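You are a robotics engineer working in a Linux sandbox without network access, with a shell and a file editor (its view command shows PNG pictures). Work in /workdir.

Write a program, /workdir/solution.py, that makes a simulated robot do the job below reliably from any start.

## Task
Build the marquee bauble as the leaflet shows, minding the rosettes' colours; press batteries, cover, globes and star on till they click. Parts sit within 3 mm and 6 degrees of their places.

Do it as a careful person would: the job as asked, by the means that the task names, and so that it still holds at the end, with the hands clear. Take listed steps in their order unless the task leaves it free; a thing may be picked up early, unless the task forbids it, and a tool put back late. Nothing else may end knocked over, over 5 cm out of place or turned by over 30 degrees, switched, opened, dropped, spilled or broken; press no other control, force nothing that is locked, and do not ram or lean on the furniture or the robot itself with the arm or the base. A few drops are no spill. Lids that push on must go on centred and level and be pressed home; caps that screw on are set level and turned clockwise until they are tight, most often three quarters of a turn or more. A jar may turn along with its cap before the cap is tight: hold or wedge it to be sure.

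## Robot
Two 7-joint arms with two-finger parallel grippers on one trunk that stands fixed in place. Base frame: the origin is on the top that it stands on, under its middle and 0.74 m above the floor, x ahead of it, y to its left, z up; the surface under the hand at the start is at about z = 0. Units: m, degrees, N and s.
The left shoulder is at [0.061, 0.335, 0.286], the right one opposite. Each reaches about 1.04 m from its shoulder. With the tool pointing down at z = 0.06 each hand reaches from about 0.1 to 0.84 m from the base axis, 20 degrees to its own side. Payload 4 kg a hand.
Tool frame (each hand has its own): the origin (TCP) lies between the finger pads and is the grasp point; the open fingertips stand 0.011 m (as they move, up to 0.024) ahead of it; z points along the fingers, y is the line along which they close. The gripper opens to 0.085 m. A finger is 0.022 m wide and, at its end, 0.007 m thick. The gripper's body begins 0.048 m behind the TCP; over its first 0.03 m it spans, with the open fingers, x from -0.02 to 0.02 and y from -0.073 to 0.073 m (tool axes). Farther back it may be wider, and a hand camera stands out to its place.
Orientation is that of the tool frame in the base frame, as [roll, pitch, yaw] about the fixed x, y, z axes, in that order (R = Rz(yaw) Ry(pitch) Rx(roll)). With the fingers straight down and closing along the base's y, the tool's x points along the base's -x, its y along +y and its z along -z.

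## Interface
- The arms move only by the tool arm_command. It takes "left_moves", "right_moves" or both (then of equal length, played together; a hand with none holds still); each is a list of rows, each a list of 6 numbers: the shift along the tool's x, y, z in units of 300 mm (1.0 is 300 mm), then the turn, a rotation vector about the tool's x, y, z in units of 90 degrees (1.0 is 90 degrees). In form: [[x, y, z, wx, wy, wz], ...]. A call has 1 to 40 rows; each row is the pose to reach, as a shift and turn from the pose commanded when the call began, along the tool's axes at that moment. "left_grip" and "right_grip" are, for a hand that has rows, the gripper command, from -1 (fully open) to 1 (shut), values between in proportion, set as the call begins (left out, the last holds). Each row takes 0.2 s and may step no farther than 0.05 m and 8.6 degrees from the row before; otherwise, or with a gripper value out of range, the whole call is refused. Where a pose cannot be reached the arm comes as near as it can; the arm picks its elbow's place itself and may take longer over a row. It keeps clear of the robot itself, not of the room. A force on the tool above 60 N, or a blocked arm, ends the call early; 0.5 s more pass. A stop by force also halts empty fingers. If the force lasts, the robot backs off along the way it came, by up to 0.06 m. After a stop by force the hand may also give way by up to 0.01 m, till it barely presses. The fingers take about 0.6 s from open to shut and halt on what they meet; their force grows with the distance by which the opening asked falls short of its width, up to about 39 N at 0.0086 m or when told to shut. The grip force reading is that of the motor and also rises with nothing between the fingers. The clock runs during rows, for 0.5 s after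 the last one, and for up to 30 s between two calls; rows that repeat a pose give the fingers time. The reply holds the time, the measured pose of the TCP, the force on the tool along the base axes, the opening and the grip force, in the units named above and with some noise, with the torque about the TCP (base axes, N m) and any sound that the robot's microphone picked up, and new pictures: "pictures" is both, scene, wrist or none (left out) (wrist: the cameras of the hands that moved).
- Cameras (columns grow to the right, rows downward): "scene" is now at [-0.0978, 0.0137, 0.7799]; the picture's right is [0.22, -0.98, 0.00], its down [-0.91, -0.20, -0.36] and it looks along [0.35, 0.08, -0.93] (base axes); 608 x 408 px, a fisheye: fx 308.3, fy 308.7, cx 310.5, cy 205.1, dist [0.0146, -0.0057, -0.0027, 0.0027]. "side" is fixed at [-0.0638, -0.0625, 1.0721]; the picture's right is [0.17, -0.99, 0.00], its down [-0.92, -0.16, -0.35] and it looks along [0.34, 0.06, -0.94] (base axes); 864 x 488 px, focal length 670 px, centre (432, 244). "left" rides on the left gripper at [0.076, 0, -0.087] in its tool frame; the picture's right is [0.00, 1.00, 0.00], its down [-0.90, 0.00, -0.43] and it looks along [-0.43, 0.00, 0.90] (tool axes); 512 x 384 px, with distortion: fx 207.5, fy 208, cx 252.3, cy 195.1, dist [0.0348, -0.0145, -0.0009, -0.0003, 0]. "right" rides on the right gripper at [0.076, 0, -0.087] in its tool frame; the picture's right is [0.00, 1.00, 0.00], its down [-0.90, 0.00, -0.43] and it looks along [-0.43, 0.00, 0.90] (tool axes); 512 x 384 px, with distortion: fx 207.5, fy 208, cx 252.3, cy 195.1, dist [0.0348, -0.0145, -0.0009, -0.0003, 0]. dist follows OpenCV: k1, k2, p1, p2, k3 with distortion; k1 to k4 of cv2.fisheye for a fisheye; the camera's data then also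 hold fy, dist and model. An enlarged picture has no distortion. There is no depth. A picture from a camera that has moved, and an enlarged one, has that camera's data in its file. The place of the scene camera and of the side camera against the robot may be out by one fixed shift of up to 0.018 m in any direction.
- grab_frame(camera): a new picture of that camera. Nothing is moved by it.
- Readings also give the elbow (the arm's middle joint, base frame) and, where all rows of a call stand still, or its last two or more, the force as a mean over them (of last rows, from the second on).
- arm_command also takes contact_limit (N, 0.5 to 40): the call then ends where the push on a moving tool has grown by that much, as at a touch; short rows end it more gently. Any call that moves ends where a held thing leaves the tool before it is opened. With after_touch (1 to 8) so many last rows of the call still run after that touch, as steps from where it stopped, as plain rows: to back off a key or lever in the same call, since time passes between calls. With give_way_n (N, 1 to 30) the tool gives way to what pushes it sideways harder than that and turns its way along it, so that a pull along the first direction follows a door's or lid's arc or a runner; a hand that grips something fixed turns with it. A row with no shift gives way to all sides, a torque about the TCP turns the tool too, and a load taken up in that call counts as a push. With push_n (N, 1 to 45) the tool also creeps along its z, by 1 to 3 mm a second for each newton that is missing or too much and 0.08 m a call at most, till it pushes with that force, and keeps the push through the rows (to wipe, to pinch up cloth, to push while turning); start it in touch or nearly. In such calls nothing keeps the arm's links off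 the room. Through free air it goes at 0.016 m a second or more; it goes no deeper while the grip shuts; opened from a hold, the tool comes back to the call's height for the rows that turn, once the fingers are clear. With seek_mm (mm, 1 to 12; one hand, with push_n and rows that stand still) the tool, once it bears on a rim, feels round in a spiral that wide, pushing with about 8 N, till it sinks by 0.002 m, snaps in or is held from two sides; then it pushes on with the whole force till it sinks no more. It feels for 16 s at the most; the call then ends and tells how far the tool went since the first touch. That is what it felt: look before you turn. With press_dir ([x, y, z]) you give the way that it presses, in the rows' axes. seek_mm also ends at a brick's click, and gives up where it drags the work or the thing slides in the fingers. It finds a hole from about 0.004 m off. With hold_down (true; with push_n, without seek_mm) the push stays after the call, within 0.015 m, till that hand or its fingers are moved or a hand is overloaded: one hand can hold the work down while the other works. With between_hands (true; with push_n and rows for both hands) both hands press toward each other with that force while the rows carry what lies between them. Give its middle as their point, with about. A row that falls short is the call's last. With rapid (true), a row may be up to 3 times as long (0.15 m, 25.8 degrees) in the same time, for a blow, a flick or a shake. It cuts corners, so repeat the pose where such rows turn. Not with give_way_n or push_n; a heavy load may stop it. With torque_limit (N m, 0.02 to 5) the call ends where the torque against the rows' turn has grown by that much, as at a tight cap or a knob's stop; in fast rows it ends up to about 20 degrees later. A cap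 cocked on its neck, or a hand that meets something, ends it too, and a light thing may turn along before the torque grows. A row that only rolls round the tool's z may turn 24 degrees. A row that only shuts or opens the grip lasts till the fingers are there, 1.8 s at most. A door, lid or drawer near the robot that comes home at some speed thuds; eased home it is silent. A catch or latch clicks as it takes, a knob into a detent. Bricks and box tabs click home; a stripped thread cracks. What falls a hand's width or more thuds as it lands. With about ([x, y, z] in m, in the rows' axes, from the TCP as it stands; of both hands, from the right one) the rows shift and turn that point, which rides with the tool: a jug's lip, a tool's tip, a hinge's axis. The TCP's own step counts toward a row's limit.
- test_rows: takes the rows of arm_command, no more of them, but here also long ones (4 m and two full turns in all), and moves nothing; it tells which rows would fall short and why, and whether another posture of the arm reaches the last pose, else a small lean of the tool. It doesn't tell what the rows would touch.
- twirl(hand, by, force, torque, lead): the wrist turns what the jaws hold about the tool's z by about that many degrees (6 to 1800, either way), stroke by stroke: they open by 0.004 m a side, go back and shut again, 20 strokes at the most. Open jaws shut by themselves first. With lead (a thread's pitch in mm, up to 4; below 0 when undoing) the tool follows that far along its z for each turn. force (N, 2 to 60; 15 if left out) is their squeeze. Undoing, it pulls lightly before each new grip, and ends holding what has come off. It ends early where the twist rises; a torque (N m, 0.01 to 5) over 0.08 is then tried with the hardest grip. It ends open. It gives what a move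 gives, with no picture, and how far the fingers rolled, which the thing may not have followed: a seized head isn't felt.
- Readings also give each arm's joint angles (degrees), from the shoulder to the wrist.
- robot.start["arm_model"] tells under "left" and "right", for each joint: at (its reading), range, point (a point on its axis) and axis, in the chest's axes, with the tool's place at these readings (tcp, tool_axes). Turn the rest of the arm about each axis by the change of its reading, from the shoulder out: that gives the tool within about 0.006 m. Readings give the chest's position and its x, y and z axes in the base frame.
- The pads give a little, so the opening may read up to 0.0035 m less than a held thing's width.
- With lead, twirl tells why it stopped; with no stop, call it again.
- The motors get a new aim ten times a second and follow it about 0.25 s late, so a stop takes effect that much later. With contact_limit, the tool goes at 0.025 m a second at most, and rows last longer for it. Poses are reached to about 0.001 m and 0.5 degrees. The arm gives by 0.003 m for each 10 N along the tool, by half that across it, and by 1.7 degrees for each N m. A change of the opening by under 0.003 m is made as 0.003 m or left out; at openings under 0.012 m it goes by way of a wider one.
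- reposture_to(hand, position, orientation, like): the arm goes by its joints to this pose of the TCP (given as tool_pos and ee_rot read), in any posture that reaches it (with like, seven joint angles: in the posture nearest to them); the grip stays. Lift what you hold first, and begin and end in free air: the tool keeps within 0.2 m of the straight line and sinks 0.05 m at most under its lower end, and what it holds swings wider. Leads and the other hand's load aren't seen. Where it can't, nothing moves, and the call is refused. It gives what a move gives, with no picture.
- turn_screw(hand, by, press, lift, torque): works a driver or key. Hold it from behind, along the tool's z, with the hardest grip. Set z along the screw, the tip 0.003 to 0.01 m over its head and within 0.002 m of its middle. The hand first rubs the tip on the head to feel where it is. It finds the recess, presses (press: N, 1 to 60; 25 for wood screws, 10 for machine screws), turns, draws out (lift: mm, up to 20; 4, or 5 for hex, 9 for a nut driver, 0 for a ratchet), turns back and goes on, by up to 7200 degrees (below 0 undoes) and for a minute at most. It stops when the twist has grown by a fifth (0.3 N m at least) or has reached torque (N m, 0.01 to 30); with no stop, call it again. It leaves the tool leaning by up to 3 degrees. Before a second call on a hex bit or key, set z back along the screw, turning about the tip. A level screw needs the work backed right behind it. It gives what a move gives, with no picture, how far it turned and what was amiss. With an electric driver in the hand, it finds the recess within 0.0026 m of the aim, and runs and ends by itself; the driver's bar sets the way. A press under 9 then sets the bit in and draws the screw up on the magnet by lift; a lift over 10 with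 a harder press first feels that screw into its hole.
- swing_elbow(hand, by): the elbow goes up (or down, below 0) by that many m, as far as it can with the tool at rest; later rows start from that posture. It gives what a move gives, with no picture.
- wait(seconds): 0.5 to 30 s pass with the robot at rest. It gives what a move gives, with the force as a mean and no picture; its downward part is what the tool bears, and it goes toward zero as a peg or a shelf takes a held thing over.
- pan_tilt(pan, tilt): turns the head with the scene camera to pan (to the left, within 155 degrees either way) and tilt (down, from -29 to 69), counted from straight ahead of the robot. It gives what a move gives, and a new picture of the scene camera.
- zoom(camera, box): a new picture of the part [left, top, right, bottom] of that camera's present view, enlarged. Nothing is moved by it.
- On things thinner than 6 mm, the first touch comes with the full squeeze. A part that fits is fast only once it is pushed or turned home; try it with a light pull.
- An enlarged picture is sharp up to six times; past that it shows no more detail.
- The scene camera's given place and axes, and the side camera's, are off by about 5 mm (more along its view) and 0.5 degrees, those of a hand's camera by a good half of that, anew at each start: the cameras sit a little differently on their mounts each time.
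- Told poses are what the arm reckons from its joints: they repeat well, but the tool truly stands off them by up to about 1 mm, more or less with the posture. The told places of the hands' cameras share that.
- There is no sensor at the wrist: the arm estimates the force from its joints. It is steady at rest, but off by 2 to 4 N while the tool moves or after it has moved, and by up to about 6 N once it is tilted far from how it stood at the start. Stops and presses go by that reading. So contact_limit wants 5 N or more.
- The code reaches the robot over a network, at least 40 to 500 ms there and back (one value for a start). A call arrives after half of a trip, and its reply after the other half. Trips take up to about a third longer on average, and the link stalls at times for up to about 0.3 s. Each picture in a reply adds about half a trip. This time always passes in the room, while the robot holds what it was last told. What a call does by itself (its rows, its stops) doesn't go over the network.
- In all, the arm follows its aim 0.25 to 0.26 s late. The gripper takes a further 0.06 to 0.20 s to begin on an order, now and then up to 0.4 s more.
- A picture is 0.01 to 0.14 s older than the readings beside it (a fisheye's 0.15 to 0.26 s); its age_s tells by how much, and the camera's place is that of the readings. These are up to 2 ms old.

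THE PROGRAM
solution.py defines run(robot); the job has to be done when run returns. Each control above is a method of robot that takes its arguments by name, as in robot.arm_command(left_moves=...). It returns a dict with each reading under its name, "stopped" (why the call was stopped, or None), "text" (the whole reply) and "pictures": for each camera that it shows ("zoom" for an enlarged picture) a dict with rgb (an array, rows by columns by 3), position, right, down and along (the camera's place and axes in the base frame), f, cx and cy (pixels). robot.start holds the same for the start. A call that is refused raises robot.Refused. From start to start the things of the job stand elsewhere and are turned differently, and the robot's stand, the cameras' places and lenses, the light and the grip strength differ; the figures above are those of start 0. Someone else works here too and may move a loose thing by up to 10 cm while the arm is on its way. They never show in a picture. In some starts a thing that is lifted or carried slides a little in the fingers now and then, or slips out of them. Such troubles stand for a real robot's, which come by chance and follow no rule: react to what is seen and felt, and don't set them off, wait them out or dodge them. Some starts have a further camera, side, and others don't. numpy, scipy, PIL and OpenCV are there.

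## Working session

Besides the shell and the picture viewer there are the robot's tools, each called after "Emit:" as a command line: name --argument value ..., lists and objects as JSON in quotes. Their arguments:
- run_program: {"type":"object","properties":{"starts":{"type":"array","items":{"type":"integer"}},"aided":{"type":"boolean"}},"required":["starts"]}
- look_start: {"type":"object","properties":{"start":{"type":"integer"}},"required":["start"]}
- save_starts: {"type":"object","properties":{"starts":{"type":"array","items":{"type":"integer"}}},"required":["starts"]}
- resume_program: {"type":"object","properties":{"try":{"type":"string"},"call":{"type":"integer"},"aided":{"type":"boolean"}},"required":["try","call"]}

Start 0 reads:
time_s: 0.0
left_tool_pos: [0.4444, 0.1173, 0.2492]
left_ee_rot: [180.0, 0.0, 180.0]
left_ft_force: [0.0, 0.0, 0.0]
left_ft_torque: [0.0, 0.0, 0.0]
left_opening: 0.0852
left_grasp_force: 0.0
left_joint angles: [6.7, 24.2, -32.1, 90.9, 13.4, 68.8, 138.6]
left_elbow: [0.2291, 0.3171, 0.671]
right_tool_pos: [0.4725, -0.2679, 0.2942]
right_ee_rot: [-180.0, 0.0, 180.0]
right_ft_force: [0.0, 0.0, 0.0]
right_ft_torque: [0.0, 0.0, 0.0]
right_opening: 0.0852
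right_grasp_force: 0.0
right_joint angles: [-37.6, 37.1, -80.6, 88.7, 36.7, 85.4, 135.8]
right_elbow: [0.2509, -0.4899, 0.6251]
chest position: [0.0, 0.0, 0.286]
chest axes: [[1.0, 0.0004, 0.0], [-0.0004, 1.0, 0.0], [0.0, 0.0, 1.0]]
head pan, tilt: [12.4, 68.8]
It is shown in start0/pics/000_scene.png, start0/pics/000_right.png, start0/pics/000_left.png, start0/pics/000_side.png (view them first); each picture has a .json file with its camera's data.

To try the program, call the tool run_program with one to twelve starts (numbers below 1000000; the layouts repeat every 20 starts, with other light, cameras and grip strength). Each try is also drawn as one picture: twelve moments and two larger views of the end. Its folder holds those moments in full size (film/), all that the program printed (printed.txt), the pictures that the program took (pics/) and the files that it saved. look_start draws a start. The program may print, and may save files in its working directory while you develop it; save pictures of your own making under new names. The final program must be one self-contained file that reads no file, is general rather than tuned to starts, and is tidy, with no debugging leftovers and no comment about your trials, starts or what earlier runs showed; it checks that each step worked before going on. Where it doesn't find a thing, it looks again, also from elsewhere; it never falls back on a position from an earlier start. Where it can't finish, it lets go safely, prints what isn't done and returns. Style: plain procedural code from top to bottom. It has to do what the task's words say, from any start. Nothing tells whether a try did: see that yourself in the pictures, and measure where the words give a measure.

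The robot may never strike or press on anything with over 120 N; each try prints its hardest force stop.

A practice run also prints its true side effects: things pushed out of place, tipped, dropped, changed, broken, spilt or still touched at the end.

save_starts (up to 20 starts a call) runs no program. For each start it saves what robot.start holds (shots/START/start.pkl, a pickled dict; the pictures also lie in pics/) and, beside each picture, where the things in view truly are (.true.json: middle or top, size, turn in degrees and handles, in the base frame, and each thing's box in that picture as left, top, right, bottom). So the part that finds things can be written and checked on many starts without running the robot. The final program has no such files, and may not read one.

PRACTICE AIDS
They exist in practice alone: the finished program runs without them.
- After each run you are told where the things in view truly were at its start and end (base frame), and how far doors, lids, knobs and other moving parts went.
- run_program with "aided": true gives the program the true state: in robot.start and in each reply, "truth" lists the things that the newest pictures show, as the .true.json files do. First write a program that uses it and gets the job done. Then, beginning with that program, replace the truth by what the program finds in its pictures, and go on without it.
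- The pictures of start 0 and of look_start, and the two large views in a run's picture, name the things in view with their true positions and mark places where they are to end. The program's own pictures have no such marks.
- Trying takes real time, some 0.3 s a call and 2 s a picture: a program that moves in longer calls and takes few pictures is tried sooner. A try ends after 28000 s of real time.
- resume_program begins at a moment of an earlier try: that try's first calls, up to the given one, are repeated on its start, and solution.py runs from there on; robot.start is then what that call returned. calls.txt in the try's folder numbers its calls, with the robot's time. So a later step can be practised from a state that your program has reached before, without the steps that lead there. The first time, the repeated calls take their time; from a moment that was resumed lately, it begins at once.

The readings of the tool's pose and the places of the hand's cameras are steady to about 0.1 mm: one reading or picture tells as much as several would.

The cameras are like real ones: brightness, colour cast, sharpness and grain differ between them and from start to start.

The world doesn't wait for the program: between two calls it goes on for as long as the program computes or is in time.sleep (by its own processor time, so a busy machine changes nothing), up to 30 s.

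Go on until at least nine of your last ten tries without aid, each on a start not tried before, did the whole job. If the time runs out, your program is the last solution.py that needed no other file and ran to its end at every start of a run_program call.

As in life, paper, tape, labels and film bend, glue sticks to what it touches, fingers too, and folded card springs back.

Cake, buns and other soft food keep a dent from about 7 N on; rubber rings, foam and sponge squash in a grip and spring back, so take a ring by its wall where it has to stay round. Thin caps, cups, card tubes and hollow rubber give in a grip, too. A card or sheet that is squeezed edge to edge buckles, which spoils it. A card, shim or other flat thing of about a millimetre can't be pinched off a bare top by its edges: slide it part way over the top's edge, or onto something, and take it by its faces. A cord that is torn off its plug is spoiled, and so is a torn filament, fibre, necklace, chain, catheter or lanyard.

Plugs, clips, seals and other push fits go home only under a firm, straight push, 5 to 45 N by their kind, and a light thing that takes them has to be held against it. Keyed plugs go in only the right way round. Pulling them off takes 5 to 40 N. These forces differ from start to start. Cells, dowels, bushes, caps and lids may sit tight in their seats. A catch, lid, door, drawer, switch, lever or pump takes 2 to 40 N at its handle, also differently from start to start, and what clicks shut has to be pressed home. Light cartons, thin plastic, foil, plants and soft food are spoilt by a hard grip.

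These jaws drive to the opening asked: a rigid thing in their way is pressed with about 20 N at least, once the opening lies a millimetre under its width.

```bash
cd /workdir; ls -laR . | head -50; cat start0/pics/*.json | head -150
```

```text
.:
total 16
drwxr-xr-x  4 agent agent 4096 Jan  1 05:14 .
drwxr-xr-x 22 root  root  4096 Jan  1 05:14 ..
drwxr-xr-x  2 agent agent 4096 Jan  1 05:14 pics
drwxr-xr-x  3 agent agent 4096 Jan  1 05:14 start0

./pics:
total 8
drwxr-xr-x 2 agent agent 4096 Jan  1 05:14 .
drwxr-xr-x 4 agent agent 4096 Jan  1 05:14 ..

./start0:
total 12
drwxr-xr-x 3 agent agent 4096 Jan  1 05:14 .
drwxr-xr-x 4 agent agent 4096 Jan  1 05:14 ..
drwxr-xr-x 2 agent agent 4096 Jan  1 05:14 pics

./start0/pics:
total 1596
drwxr-xr-x 2 agent agent   4096 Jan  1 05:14 .
drwxr-xr-x 3 agent agent   4096 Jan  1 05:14 ..
-rw-r--r-- 1 agent agent    272 Jan  1  1970 000_left.json
-rw-r--r-- 1 agent agent 300564 Jan  1  1970 000_left.png
-rw-r--r-- 1 agent agent    275 Jan  1  1970 000_right.json
-rw-r--r-- 1 agent agent 284878 Jan  1  1970 000_right.png
-rw-r--r-- 1 agent agent    274 Jan  1  1970 000_scene.json
-rw-r--r-- 1 agent agent 354592 Jan  1  1970 000_scene.png
-rw-r--r-- 1 agent agent    199 Jan  1  1970 000_side.json
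-rw-r--r-- 1 agent agent 661046 Jan  1  1970 000_side.png
{"position": [0.3679, 0.1177, 0.3365], "right": [0.0004, 1.0, -0.0], "down": [0.903, -0.0003, 0.4295], "along": [0.4295, -0.0002, -0.903], "f": 207.5, "cx": 252.3, "cy": 195.1, "fy": 208.0, "dist": [0.0348, -0.0145, -0.0009, -0.0003, 0], "model": "radial", "age_s": 0.039}{"position": [0.3952, -0.2679, 0.3797], "right": [0.0003, 1.0, 0.0013], "down": [0.9028, -0.0008, 0.4303], "along": [0.4303, 0.001, -0.9028], "f": 207.5, "cx": 252.3, "cy": 195.1, "fy": 208.0, "dist": [0.0348, -0.0145, -0.0009, -0.0003, 0], "model": "radial", "age_s": 0.019}{"position": [-0.0978, 0.0137, 0.7799], "right": [0.2154, -0.9765, 0.0], "down": [-0.9102, -0.2007, -0.3624], "along": [0.3539, 0.078, -0.932], "f": 308.3, "cx": 310.5, "cy": 205.1, "fy": 308.7, "dist": [0.0146, -0.0057, -0.0027, 0.0027], "model": "fisheye", "age_s": 0.165}{"position": [-0.0638, -0.0625, 1.0721], "right": [0.1707, -0.9853, 0.0], "down": [-0.9247, -0.1601, -0.3455], "along": [0.3404, 0.059, -0.9384], "f": 670.4, "cx": 432.0, "cy": 244.0, "age_s": 0.054}
```

View /workdir/start0/pics/000_scene.png

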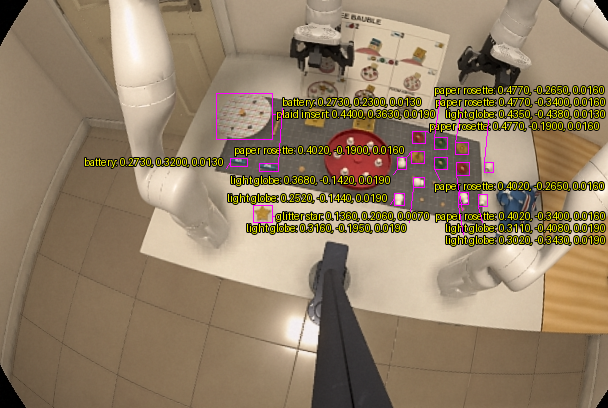

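View /workdir/start0/pics/000_side.png

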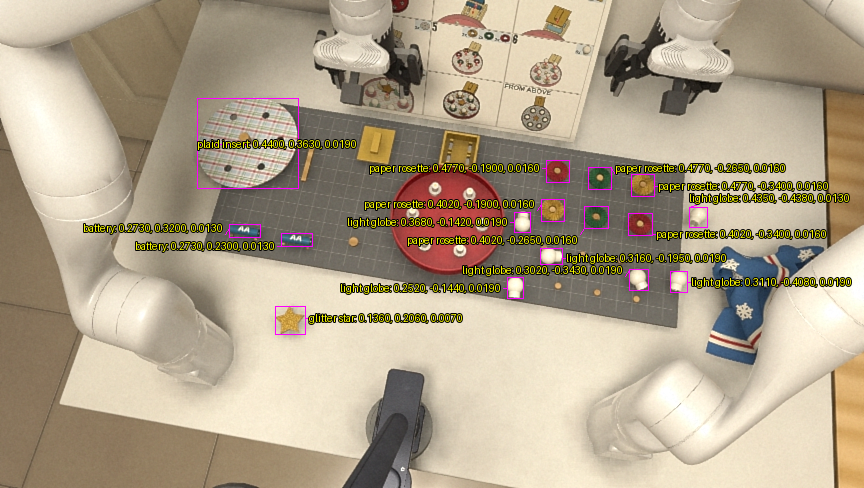

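View /workdir/start0/pics/000_left.png

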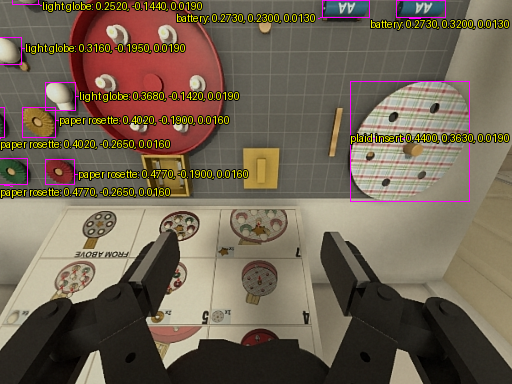

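View /workdir/start0/pics/000_right.png

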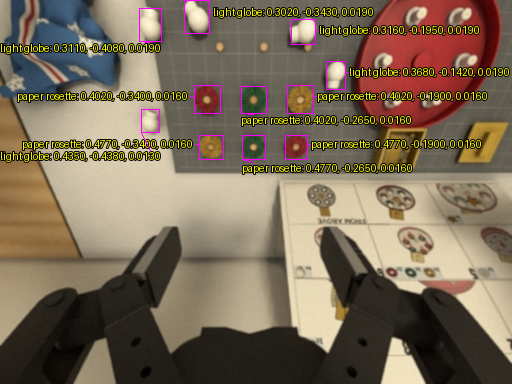

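Emit:
save_starts --starts '[0,1,2,3,4,5,6,7,8,9,10,11,12,13,14,15,16,17,18,19]'

```text
shots/0: start.pkl, pics/000_scene.true.json, pics/000_right.true.json, pics/000_left.true.json, pics/000_side.true.json
shots/1: start.pkl, pics/000_scene.true.json, pics/000_right.true.json, pics/000_left.true.json, pics/000_side.true.json
shots/2: start.pkl, pics/000_scene.true.json, pics/000_right.true.json, pics/000_left.true.json, pics/000_side.true.json
shots/3: start.pkl, pics/000_scene.true.json, pics/000_right.true.json, pics/000_left.true.json, pics/000_side.true.json
shots/4: start.pkl, pics/000_scene.true.json, pics/000_right.true.json, pics/000_left.true.json, pics/000_side.true.json
shots/5: start.pkl, pics/000_scene.true.json, pics/000_right.true.json, pics/000_left.true.json, pics/000_side.true.json
shots/6: start.pkl, pics/000_scene.true.json, pics/000_right.true.json, pics/000_left.true.json, pics/000_side.true.json
shots/7: start.pkl, pics/000_scene.true.json, pics/000_right.true.json, pics/000_left.true.json, pics/000_side.true.json
shots/8: start.pkl, pics/000_scene.true.json, pics/000_right.true.json, pics/000_left.true.json, pics/000_side.true.json
shots/9: start.pkl, pics/000_scene.true.json, pics/000_right.true.json, pics/000_left.true.json, pics/000_side.true.json
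shots/10: start.pkl, pics/000_scene.true.json, pics/000_right.true.json, pics/000_left.true.json, pics/000_side.true.json
shots/11: start.pkl, pics/000_scene.true.json, pics/000_right.true.json, pics/000_left.true.json, pics/000_side.true.json
shots/12: start.pkl, pics/000_scene.true.json, pics/000_right.true.json, pics/000_left.true.json, pics/000_side.true.json
shots/13: start.pkl, pics/000_scene.true.json, pics/000_right.true.json, pics/000_left.true.json, pics/000_side.true.json
shots/14: start.pkl, pics/000_scene.true.json, pics/000_right.true.json, pics/000_left.true.json, pics/000_side.true.json
shots/15: start.pkl, pics/000_scene.true.json, pics/000_right.true.json, pics/000_left.true.json, pics/000_side.true.json
shots/16: start.pkl, pics/000_scene.true.json, pics/000_right.true.json, pics/000_left.true.json, pics/000_side.true.json
shots/17: start.pkl, pics/000_scene.true.json, pics/000_right.true.json, pics/000_left.true.json, pics/000_side.true.json
shots/18: start.pkl, pics/000_scene.true.json, pics/000_right.true.json, pics/000_left.true.json, pics/000_side.true.json
shots/19: start.pkl, pics/000_scene.true.json, pics/000_right.true.json, pics/000_left.true.json, pics/000_side.true.json
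```

```bash
cd /workdir; nproc; free -g; python3 -c "import cv2, scipy, numpy, PIL, sys; print(cv2.__version__, scipy.__version__, numpy.__version__, PIL.__version__, sys.version)"; pip list 2>/dev/null | head -50
```

```text
2
               total        used        free      shared  buff/cache   available
Mem:               3           0           3           0           0           3
Swap:              0           0           0
4.12.0 1.16.1 2.3.5 12.3.0 3.13.15 (main, Aug  5 2026, 12:25:43) [GCC 15.3.0]
```

```bash
cd /workdir; ls -R shots/0; cat shots/0/pics/000_side.true.json; python3 -c "
import pickle
d=pickle.load(open('shots/0/start.pkl','rb'))
for k,v in d.items():
    if k=='pictures':
        for c,p in v.items():
            print(c,{a:(b if a!='rgb' else b.shape) for a,b in p.items()})
    else: print(k,repr(v))
"
```

```text
shots/0:
pics
start.pkl

shots/0/pics:
000_left.json
000_left.png
000_left.true.json
000_right.json
000_right.png
000_right.true.json
000_scene.json
000_scene.png
000_scene.true.json
000_side.json
000_side.png
000_side.true.json
{"time_s": 0.0, "things": [{"name": "plaid insert", "centre": [0.44, 0.363, 0.019], "size": [0.182, 0.182, 0.021], "yaw": -140.0, "tilt": 5, "foot_top_z": [-0.003, 0.041], "box": [197, 98, 298, 188]}, {"name": "paper rosette", "centre": [0.477, -0.19, 0.016], "size": [0.04, 0.04, 0.005], "yaw": -90.0, "tilt": 0, "foot_top_z": [0.013, 0.018], "box": [546, 160, 569, 182]}, {"name": "paper rosette", "centre": [0.402, -0.265, 0.016], "size": [0.04, 0.04, 0.005], "yaw": -90.0, "tilt": 0, "foot_top_z": [0.013, 0.018], "box": [584, 206, 608, 228]}, {"name": "paper rosette", "centre": [0.477, -0.34, 0.016], "size": [0.04, 0.04, 0.005], "yaw": -90.0, "tilt": 0, "foot_top_z": [0.013, 0.018], "box": [631, 174, 654, 196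]}, {"name": "paper rosette", "centre": [0.402, -0.34, 0.016], "size": [0.04, 0.04, 0.005], "yaw": -90.0, "tilt": 0, "foot_top_z": [0.013, 0.018], "box": [628, 213, 652, 235]}, {"name": "paper rosette", "centre": [0.477, -0.265, 0.016], "size": [0.04, 0.04, 0.005], "yaw": -90.0, "tilt": 0, "foot_top_z": [0.013, 0.018], "box": [588, 167, 611, 189]}, {"name": "paper rosette", "centre": [0.402, -0.19, 0.016], "size": [0.04, 0.04, 0.005], "yaw": -90.0, "tilt": 0, "foot_top_z": [0.013, 0.018], "box": [541, 199, 564, 221]}, {"name": "light globe", "centre": [0.368, -0.142, 0.019], "size": [0.027, 0.027, 0.033], "yaw": 1.0, "tilt": 77, "foot_top_z": [0.002, 0.035], "box": [514, 212, 530, 232]}, {"name": "light globe", "centre": [0.435, -0.438, 0.013], "size": [0.027, 0.027, 0.033], "yaw": -112.0, "tilt": 94, "foot_top_z": [-0.006, 0.031], "box": [689, 207, 707, 227]}, {"name": "light globe", "centre": [0.252, -0.144, 0.019], "size": [0.027, 0.027, 0.033], "yaw": -176.0, "tilt": 77, "foot_top_z": [0.002, 0.035], "box": [507, 277, 523, 298]}, {"name": "light globe", "centre": [0.311, -0.408, 0.019], "size": [0.027, 0.027, 0.033], "yaw": 171.0, "tilt": 77, "foot_top_z": [0.002, 0.035], "box": [670, 271, 687, 292]}, {"name": "light globe", "centre": [0.302, -0.343, 0.019], "size": [0.027, 0.027, 0.033], "yaw": -144.0, "tilt": 77, "foot_top_z": [0.002, 0.035], "box": [629, 269, 648, 290]}, {"name": "light globe", "centre": [0.316, -0.195, 0.019], "size": [0.027, 0.027, 0.033], "yaw": -78.0, "tilt": 77, "foot_top_z": [0.002, 0.036], "box": [540, 248, 562, 264]}, {"name": "glitter star", "centre": [0.136, 0.206, 0.007], "size": [0.046, 0.043, 0.014], "yaw": -148.0, "tilt": 0, "foot_top_z": [0.0, 0.014], "box": [275, 306, 305, 334]}, {"name": "battery", "centre": [0.273, 0.32, 0.013],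 "size": [0.049, 0.014, 0.015], "yaw": -90.0, "tilt": 9, "foot_top_z": [0.005, 0.021], "box": [229, 224, 260, 237]}, {"name": "battery", "centre": [0.273, 0.23, 0.013], "size": [0.049, 0.014, 0.015], "yaw": -90.0, "tilt": 9, "foot_top_z": [0.005, 0.021], "box": [281, 233, 312, 246]}]}stopped None
text 'time_s: 0.0\nleft_tool_pos: [0.4444, 0.1173, 0.2492]\nleft_ee_rot: [180.0, 0.0, 180.0]\nleft_ft_force: [0.0, 0.0, 0.0]\nleft_ft_torque: [0.0, 0.0, 0.0]\nleft_opening: 0.0852\nleft_grasp_force: 0.0\nleft_joint angles: [6.7, 24.2, -32.1, 90.9, 13.4, 68.8, 138.6]\nleft_elbow: [0.2291, 0.3171, 0.671]\nright_tool_pos: [0.4725, -0.2679, 0.2942]\nright_ee_rot: [-180.0, 0.0, 180.0]\nright_ft_force: [0.0, 0.0, 0.0]\nright_ft_torque: [0.0, 0.0, 0.0]\nright_opening: 0.0852\nright_grasp_force: 0.0\nright_joint angles: [-37.6, 37.1, -80.6, 88.7, 36.7, 85.4, 135.8]\nright_elbow: [0.2509, -0.4899, 0.6251]\nchest position: [0.0, 0.0, 0.286]\nchest axes: [[1.0, 0.0004, 0.0], [-0.0004, 1.0, 0.0], [0.0, 0.0, 1.0]]\nhead pan, tilt: [12.4, 68.8]'
time_s 0.0
left_tool_pos [0.4444, 0.1173, 0.2492]
left_ee_rot [180.0, 0.0, 180.0]
left_ft_force [0.0, 0.0, 0.0]
left_ft_torque [0.0, 0.0, 0.0]
left_opening 0.0852
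left_grasp_force 0.0
left_joint angles [6.7, 24.2, -32.1, 90.9, 13.4, 68.8, 138.6]
left_elbow [0.2291, 0.3171, 0.671]
right_tool_pos [0.4725, -0.2679, 0.2942]
right_ee_rot [-180.0, 0.0, 180.0]
right_ft_force [0.0, 0.0, 0.0]
right_ft_torque [0.0, 0.0, 0.0]
right_opening 0.0852
right_grasp_force 0.0
right_joint angles [-37.6, 37.1, -80.6, 88.7, 36.7, 85.4, 135.8]
right_elbow [0.2509, -0.4899, 0.6251]
chest position [0.0, 0.0, 0.286]
chest axes [[1.0, 0.0004, 0.0], [-0.0004, 1.0, 0.0], [0.0, 0.0, 1.0]]
head pan, tilt [12.4, 68.8]
scene {'position': array([-0.0978,  0.0137,  0.7799]), 'right': array([ 0.2154, -0.9765,  0.    ]), 'down': array([-0.9102, -0.2007, -0.3624]), 'along': array([ 0.3539,  0.078 , -0.932 ]), 'f': 308.3, 'cx': 310.5, 'cy': 205.1, 'fy': 308.7, 'dist': array([ 0.0146, -0.0057, -0.0027,  0.0027]), 'model': 'fisheye', 'age_s': 0.165, 'rgb': (408, 608, 3)}
right {'position': array([ 0.3952, -0.2679,  0.3797]), 'right': array([3.0e-04, 1.0e+00, 1.3e-03]), 'down': array([ 9.028e-01, -8.000e-04,  4.303e-01]), 'along': array([ 0.4303,  0.001 , -0.9028]), 'f': 207.5, 'cx': 252.3, 'cy': 195.1, 'fy': 208.0, 'dist': array([ 0.0348, -0.0145, -0.0009, -0.0003,  0.    ]), 'model': 'radial', 'age_s': 0.019, 'rgb': (384, 512, 3)}
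left {'position': array([0.3679, 0.1177, 0.3365]), 'right': array([ 4.e-04,  1.e+00, -0.e+00]), 'down': array([ 9.030e-01, -3.000e-04,  4.295e-01]), 'along': array([ 4.295e-01, -2.000e-04, -9.030e-01]), 'f': 207.5, 'cx': 252.3, 'cy': 195.1, 'fy': 208.0, 'dist': array([ 0.0348, -0.0145, -0.0009, -0.0003,  0.    ]), 'model': 'radial', 'age_s': 0.039, 'rgb': (384, 512, 3)}
side {'position': array([-0.0638, -0.0625,  1.0721]), 'right': array([ 0.1707, -0.9853,  0.    ]), 'down': array([-0.9247, -0.1601, -0.3455]), 'along': array([ 0.3404,  0.059 , -0.9384]), 'f': 670.4, 'cx': 432.0, 'cy': 244.0, 'age_s': 0.054, 'rgb': (488, 864, 3)}
arm_model {'left': {'at': [6.73, 24.17, -32.06, 90.94, 13.45, 68.79, 138.61], 'range': [[-175.0, 175.0], [-126.0, 126.0], [-175.0, 175.0], [2.0, 145.0], [-175.0, 175.0], [-117.0, 117.0], [-175.0, 175.0]], 'point': [[0.06, 0.33, -0.1283], [0.0606, 0.3353, 0.0], [0.1469, 0.3316, 0.192], [0.2287, 0.3165, 0.3853], [0.3707, 0.1829, 0.3113], [0.4446, 0.1174, 0.273], [0.4445, 0.1172, 0.1055]], 'axis': [[0.0, 0.0, -1.0], [0.1172, 0.9931, 0.0], [0.4065, -0.048, 0.9124], [0.5803, 0.7848, -0.2173], [0.6989, -0.617, -0.3618], [0.6617, 0.7498, -0.0005], [-0.0003, -0.0004, -1.0]], 'slides': [False, False, False, False, False, False, False], 'tcp': [0.4444, 0.1171, -0.0365], 'tool_axes': [[-1.0, 0.0006, 0.0003], [0.0006, 1.0, -0.0004], [-0.0003, -0.0004, -1.0]]}, 'right': {'at': [-37.6, 37.15, -80.64, 88.7, 36.7, 85.35, 135.84], 'range': [[-175.0, 175.0], [-126.0, 126.0], [-175.0, 175.0], [2.0, 145.0], [-175.0, 175.0], [-117.0, 117.0], [-175.0, 175.0]], 'point': [[0.06, -0.33, -0.1283], [0.0567, -0.3343, 0.0], [0.1535, -0.4168, 0.1677], [0.2508, -0.4905, 0.3392], [0.3966, -0.3419, 0.3263], [0.4722, -0.2683, 0.3178], [0.4722, -0.268, 0.1504]], 'axis': [[0.0, 0.0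, 1.0], [0.6102, 0.7922, 0.0], [-0.4784, 0.3685, -0.7971], [-0.5238, 0.6088, 0.5958], [-0.7154, -0.6941, 0.0802], [-0.6963, 0.7178, 0.0001], [-0.0006, -0.0006, 1.0]], 'slides': [False, False, False, False, False, False, False], 'tcp': [0.4723, -0.268, 0.0083], 'tool_axes': [[-1.0, 0.0006, -0.0006], [0.0006, 1.0, 0.0006], [0.0006, 0.0006, -1.0]]}}
```

```bash
cd /workdir; mkdir -p my; cat > my/mont.py <<'E'
import pickle, cv2, numpy as np, sys
cam=sys.argv[1]; ids=[int(a) for a in sys.argv[3:]]
ims=[]
for s in ids:
    d=pickle.load(open(f'shots/{s}/start.pkl','rb'))
    if cam in d['pictures']:
        im=d['pictures'][cam]['rgb'][:,:,::-1].copy()
        cv2.putText(im,str(s),(10,30),0,1,(0,0,255),2)
        ims.append(im)
h=max(i.shape[0] for i in ims); w=max(i.shape[1] for i in ims)
ims=[np.pad(i,((0,h-i.shape[0]),(0,w-i.shape[1]),(0,0))) for i in ims]
while len(ims)%2: ims.append(ims[0]*0)
cv2.imwrite(sys.argv[2],np.vstack([np.hstack(ims[i:i+2]) for i in range(0,len(ims),2)]))
E
python3 my/mont.py side my/m1.png 0 1 2 3 4 5; python3 my/mont.py side my/m2.png 6 7 8 9 10 11
python3 -c "
import pickle
for s in range(20):
    d=pickle.load(open(f'shots/{s}/start.pkl','rb'))
    print(s,d['left_tool_pos'],d['right_tool_pos'],d['left_ee_rot'],d['chest position'],d['head pan, tilt'],[(c,p['rgb'].shape[:2],p['f'],p.get('model'),list(map(float,p['position'].round(2)))) for c,p in d['pictures'].items() if c!='right'])
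"
```

```text
0 [0.4444, 0.1173, 0.2492] [0.4725, -0.2679, 0.2942] [180.0, 0.0, 180.0] [0.0, 0.0, 0.286] [12.4, 68.8] [('scene', (408, 608), 308.3, 'fisheye', [-0.1, 0.01, 0.78]), ('left', (384, 512), 207.5, 'radial', [0.37, 0.12, 0.34]), ('side', (488, 864), 670.4, None, [-0.06, -0.06, 1.07])]
1 [0.4554, 0.0599, 0.2798] [0.4428, -0.371, 0.2748] [179.9, 0.0, 179.9] [-0.0001, 0.0001, 0.2858] [7.8, 68.3] [('scene', (408, 608), 308.3, 'fisheye', [-0.1, 0.01, 0.78]), ('left', (384, 512), 207.5, 'radial', [0.38, 0.06, 0.37]), ('side', (488, 864), 592.2, None, [0.05, -0.1, 1.09])]
2 [0.4514, -0.0875, 0.2592] [0.4569, -0.5978, 0.2715] [-180.0, 0.0, 180.0] [-0.0001, -0.0, 0.2858] [-8.8, 61.5] [('scene', (408, 608), 308.3, 'fisheye', [-0.09, -0.01, 0.79]), ('left', (384, 512), 207.5, 'radial', [0.37, -0.09, 0.35]), ('side', (488, 864), 661.0, None, [0.49, 0.07, 1.42])]
3 [0.4523, 0.0829, 0.3106] [0.4258, -0.338, 0.2968] [180.0, 0.0, -179.9] [0.0, 0.0001, 0.2858] [-12.9, 65.1] [('scene', (408, 608), 308.3, 'fisheye', [-0.09, -0.02, 0.78]), ('left', (384, 512), 207.5, 'radial', [0.38, 0.08, 0.4]), ('side', (488, 864), 493.4, None, [0.09, 0.11, 1.06])]
4 [0.4451, 0.1153, 0.2733] [0.382, -0.2564, 0.3528] [-180.0, 0.1, 180.0] [-0.0001, -0.0, 0.2858] [-14.0, 55.5] [('scene', (408, 608), 308.3, 'fisheye', [-0.08, -0.02, 0.8]), ('left', (384, 512), 207.5, 'radial', [0.37, 0.11, 0.36]), ('side', (488, 864), 443.5, None, [0.34, 0.11, 1.11])]
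5 [0.5392, 0.069, 0.3503] [0.528, -0.4448, 0.2713] [-180.0, 0.0, 180.0] [-0.0001, -0.0, 0.2858] [-6.6, 68.8] [('scene', (408, 608), 308.3, 'fisheye', [-0.1, -0.01, 0.78]), ('left', (384, 512), 207.5, 'radial', [0.46, 0.07, 0.44]), ('side', (488, 864), 670.4, None, [0.0, 0.07, 1.13])]
6 [0.5189, 0.2495, 0.2565] [0.4181, -0.1931, 0.3399] [-180.0, 0.0, -179.9] [-0.0001, -0.0001, 0.2859] [-9.0, 68.8] [('scene', (408, 608), 308.3, 'fisheye', [-0.1, -0.01, 0.78]), ('left', (384, 512), 207.5, 'radial', [0.44, 0.25, 0.34]), ('side', (488, 864), 555.3, None, [0.09, 0.21, 1.05])]
7 [0.4801, 0.2549, 0.256] [0.437, -0.1429, 0.284] [-180.0, 0.0, -179.9] [0.0001, 0.0001, 0.286] [15.0, 68.8] [('scene', (408, 608), 308.3, 'fisheye', [-0.1, 0.02, 0.78]), ('left', (384, 512), 207.5, 'radial', [0.4, 0.26, 0.34]), ('side', (488, 864), 670.4, None, [0.09, 0.18, 1.07])]
8 [0.5397, 0.0647, 0.3088] [0.5439, -0.3805, 0.2855] [-180.0, 0.0, -179.9] [-0.0, -0.0001, 0.2858] [4.8, 55.9] [('scene', (408, 608), 308.3, 'fisheye', [-0.08, 0.01, 0.8]), ('left', (384, 512), 207.5, 'radial', [0.46, 0.06, 0.4]), ('side', (488, 864), 670.4, None, [-0.08, 0.07, 1.08])]
9 [0.5404, 0.0543, 0.3502] [0.3752, -0.2652, 0.3448] [180.0, -0.1, -179.9] [-0.0001, 0.0001, 0.2858] [-6.9, 58.2] [('scene', (408, 608), 308.3, 'fisheye', [-0.08, -0.01, 0.79]), ('left', (384, 512), 207.5, 'radial', [0.46, 0.05, 0.44]), ('side', (488, 864), 598.8, None, [0.02, -0.05, 1.11])]
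10 [0.4477, 0.1008, 0.2806] [0.4608, -0.289, 0.246] [180.0, 0.0, 180.0] [0.0001, -0.0001, 0.2858] [12.0, 51.0] [('scene', (408, 608), 308.3, 'fisheye', [-0.07, 0.02, 0.8]), ('left', (384, 512), 207.5, 'radial', [0.37, 0.1, 0.37]), ('side', (488, 864), 670.4, None, [-0.04, 0.18, 1.04])]
11 [0.5432, -0.0077, 0.3008] [0.5348, -0.4873, 0.2539] [179.9, -0.1, 180.0] [0.0, 0.0, 0.2857] [-23.4, 40.5] [('scene', (408, 608), 308.3, 'fisheye', [-0.07, -0.04, 0.82]), ('left', (384, 512), 207.5, 'radial', [0.47, -0.01, 0.39]), ('side', (488, 864), 552.0, None, [0.17, -0.06, 1.13])]
12 [0.451, 0.0879, 0.2933] [0.5255, -0.4947, 0.2608] [-180.0, 0.0, -179.9] [0.0001, 0.0001, 0.2856] [14.3, 57.2] [('scene', (408, 608), 308.3, 'fisheye', [-0.08, 0.02, 0.79]), ('left', (384, 512), 207.5, 'radial', [0.38, 0.09, 0.38]), ('side', (488, 864), 670.4, None, [-0.07, 0.05, 1.08])]
13 [0.4365, 0.1437, 0.3533] [0.4934, -0.3089, 0.3081] [-179.9, 0.0, 180.0] [-0.0, -0.0, 0.2857] [6.3, 68.8] [('scene', (408, 608), 308.3, 'fisheye', [-0.1, 0.01, 0.78]), ('left', (384, 512), 207.5, 'radial', [0.36, 0.14, 0.44]), ('side', (488, 864), 554.1, None, [0.2, -0.14, 1.16])]
14 [0.3753, 0.0259, 0.2641] [0.5209, -0.4274, 0.2964] [-180.0, 0.0, 180.0] [0.0, -0.0001, 0.2858] [-20.1, 46.3] [('scene', (408, 608), 308.3, 'fisheye', [-0.07, -0.03, 0.81]), ('left', (384, 512), 207.5, 'radial', [0.3, 0.03, 0.35]), ('side', (488, 864), 670.4, None, [-0.1, 0.0, 1.05])]
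15 [0.4294, 0.1636, 0.3149] [0.4825, -0.2498, 0.2881] [-180.0, 0.1, 179.8] [-0.0001, -0.0001, 0.286] [29.7, 68.8] [('scene', (408, 608), 308.3, 'fisheye', [-0.1, 0.03, 0.78]), ('left', (384, 512), 207.5, 'radial', [0.35, 0.16, 0.4]), ('side', (488, 864), 583.6, None, [0.05, -0.04, 1.1])]
16 [0.3755, -0.0258, 0.2459] [0.4348, -0.456, 0.2513] [180.0, 0.0, -180.0] [0.0002, -0.0, 0.2859] [-1.8, 49.1] [('scene', (408, 608), 308.3, 'fisheye', [-0.07, -0.0, 0.81]), ('left', (384, 512), 207.5, 'radial', [0.3, -0.03, 0.33]), ('side', (488, 864), 614.6, None, [0.01, 0.05, 1.05])]
17 [0.4446, 0.1155, 0.2701] [0.4542, -0.2981, 0.2936] [-180.0, 0.0, -179.9] [0.0, -0.0001, 0.2857] [2.3, 55.6] [('scene', (408, 608), 308.3, 'fisheye', [-0.08, 0.0, 0.8]), ('left', (384, 512), 207.5, 'radial', [0.37, 0.12, 0.36]), ('side', (488, 864), 670.4, None, [0.17, -0.0, 1.08])]
18 [0.5414, 0.0447, 0.2868] [0.5531, -0.3831, 0.2623] [-180.0, 0.0, 180.0] [-0.0, 0.0002, 0.2856] [-11.3, 68.8] [('scene', (408, 608), 308.3, 'fisheye', [-0.1, -0.01, 0.78]), ('left', (384, 512), 207.5, 'radial', [0.47, 0.04, 0.37]), ('side', (488, 864), 670.4, None, [-0.02, 0.04, 1.04])]
19 [0.54, 0.0593, 0.3536] [0.4909, -0.4447, 0.3007] [180.0, 0.0, -179.9] [0.0, 0.0002, 0.2858] [-6.7, 37.5] [('scene', (408, 608), 308.3, 'fisheye', [-0.06, -0.01, 0.83]), ('left', (384, 512), 207.5, 'radial', [0.46, 0.06, 0.44]), ('side', (488, 864), 577.6, None, [0.39, -0.01, 1.12])]
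```

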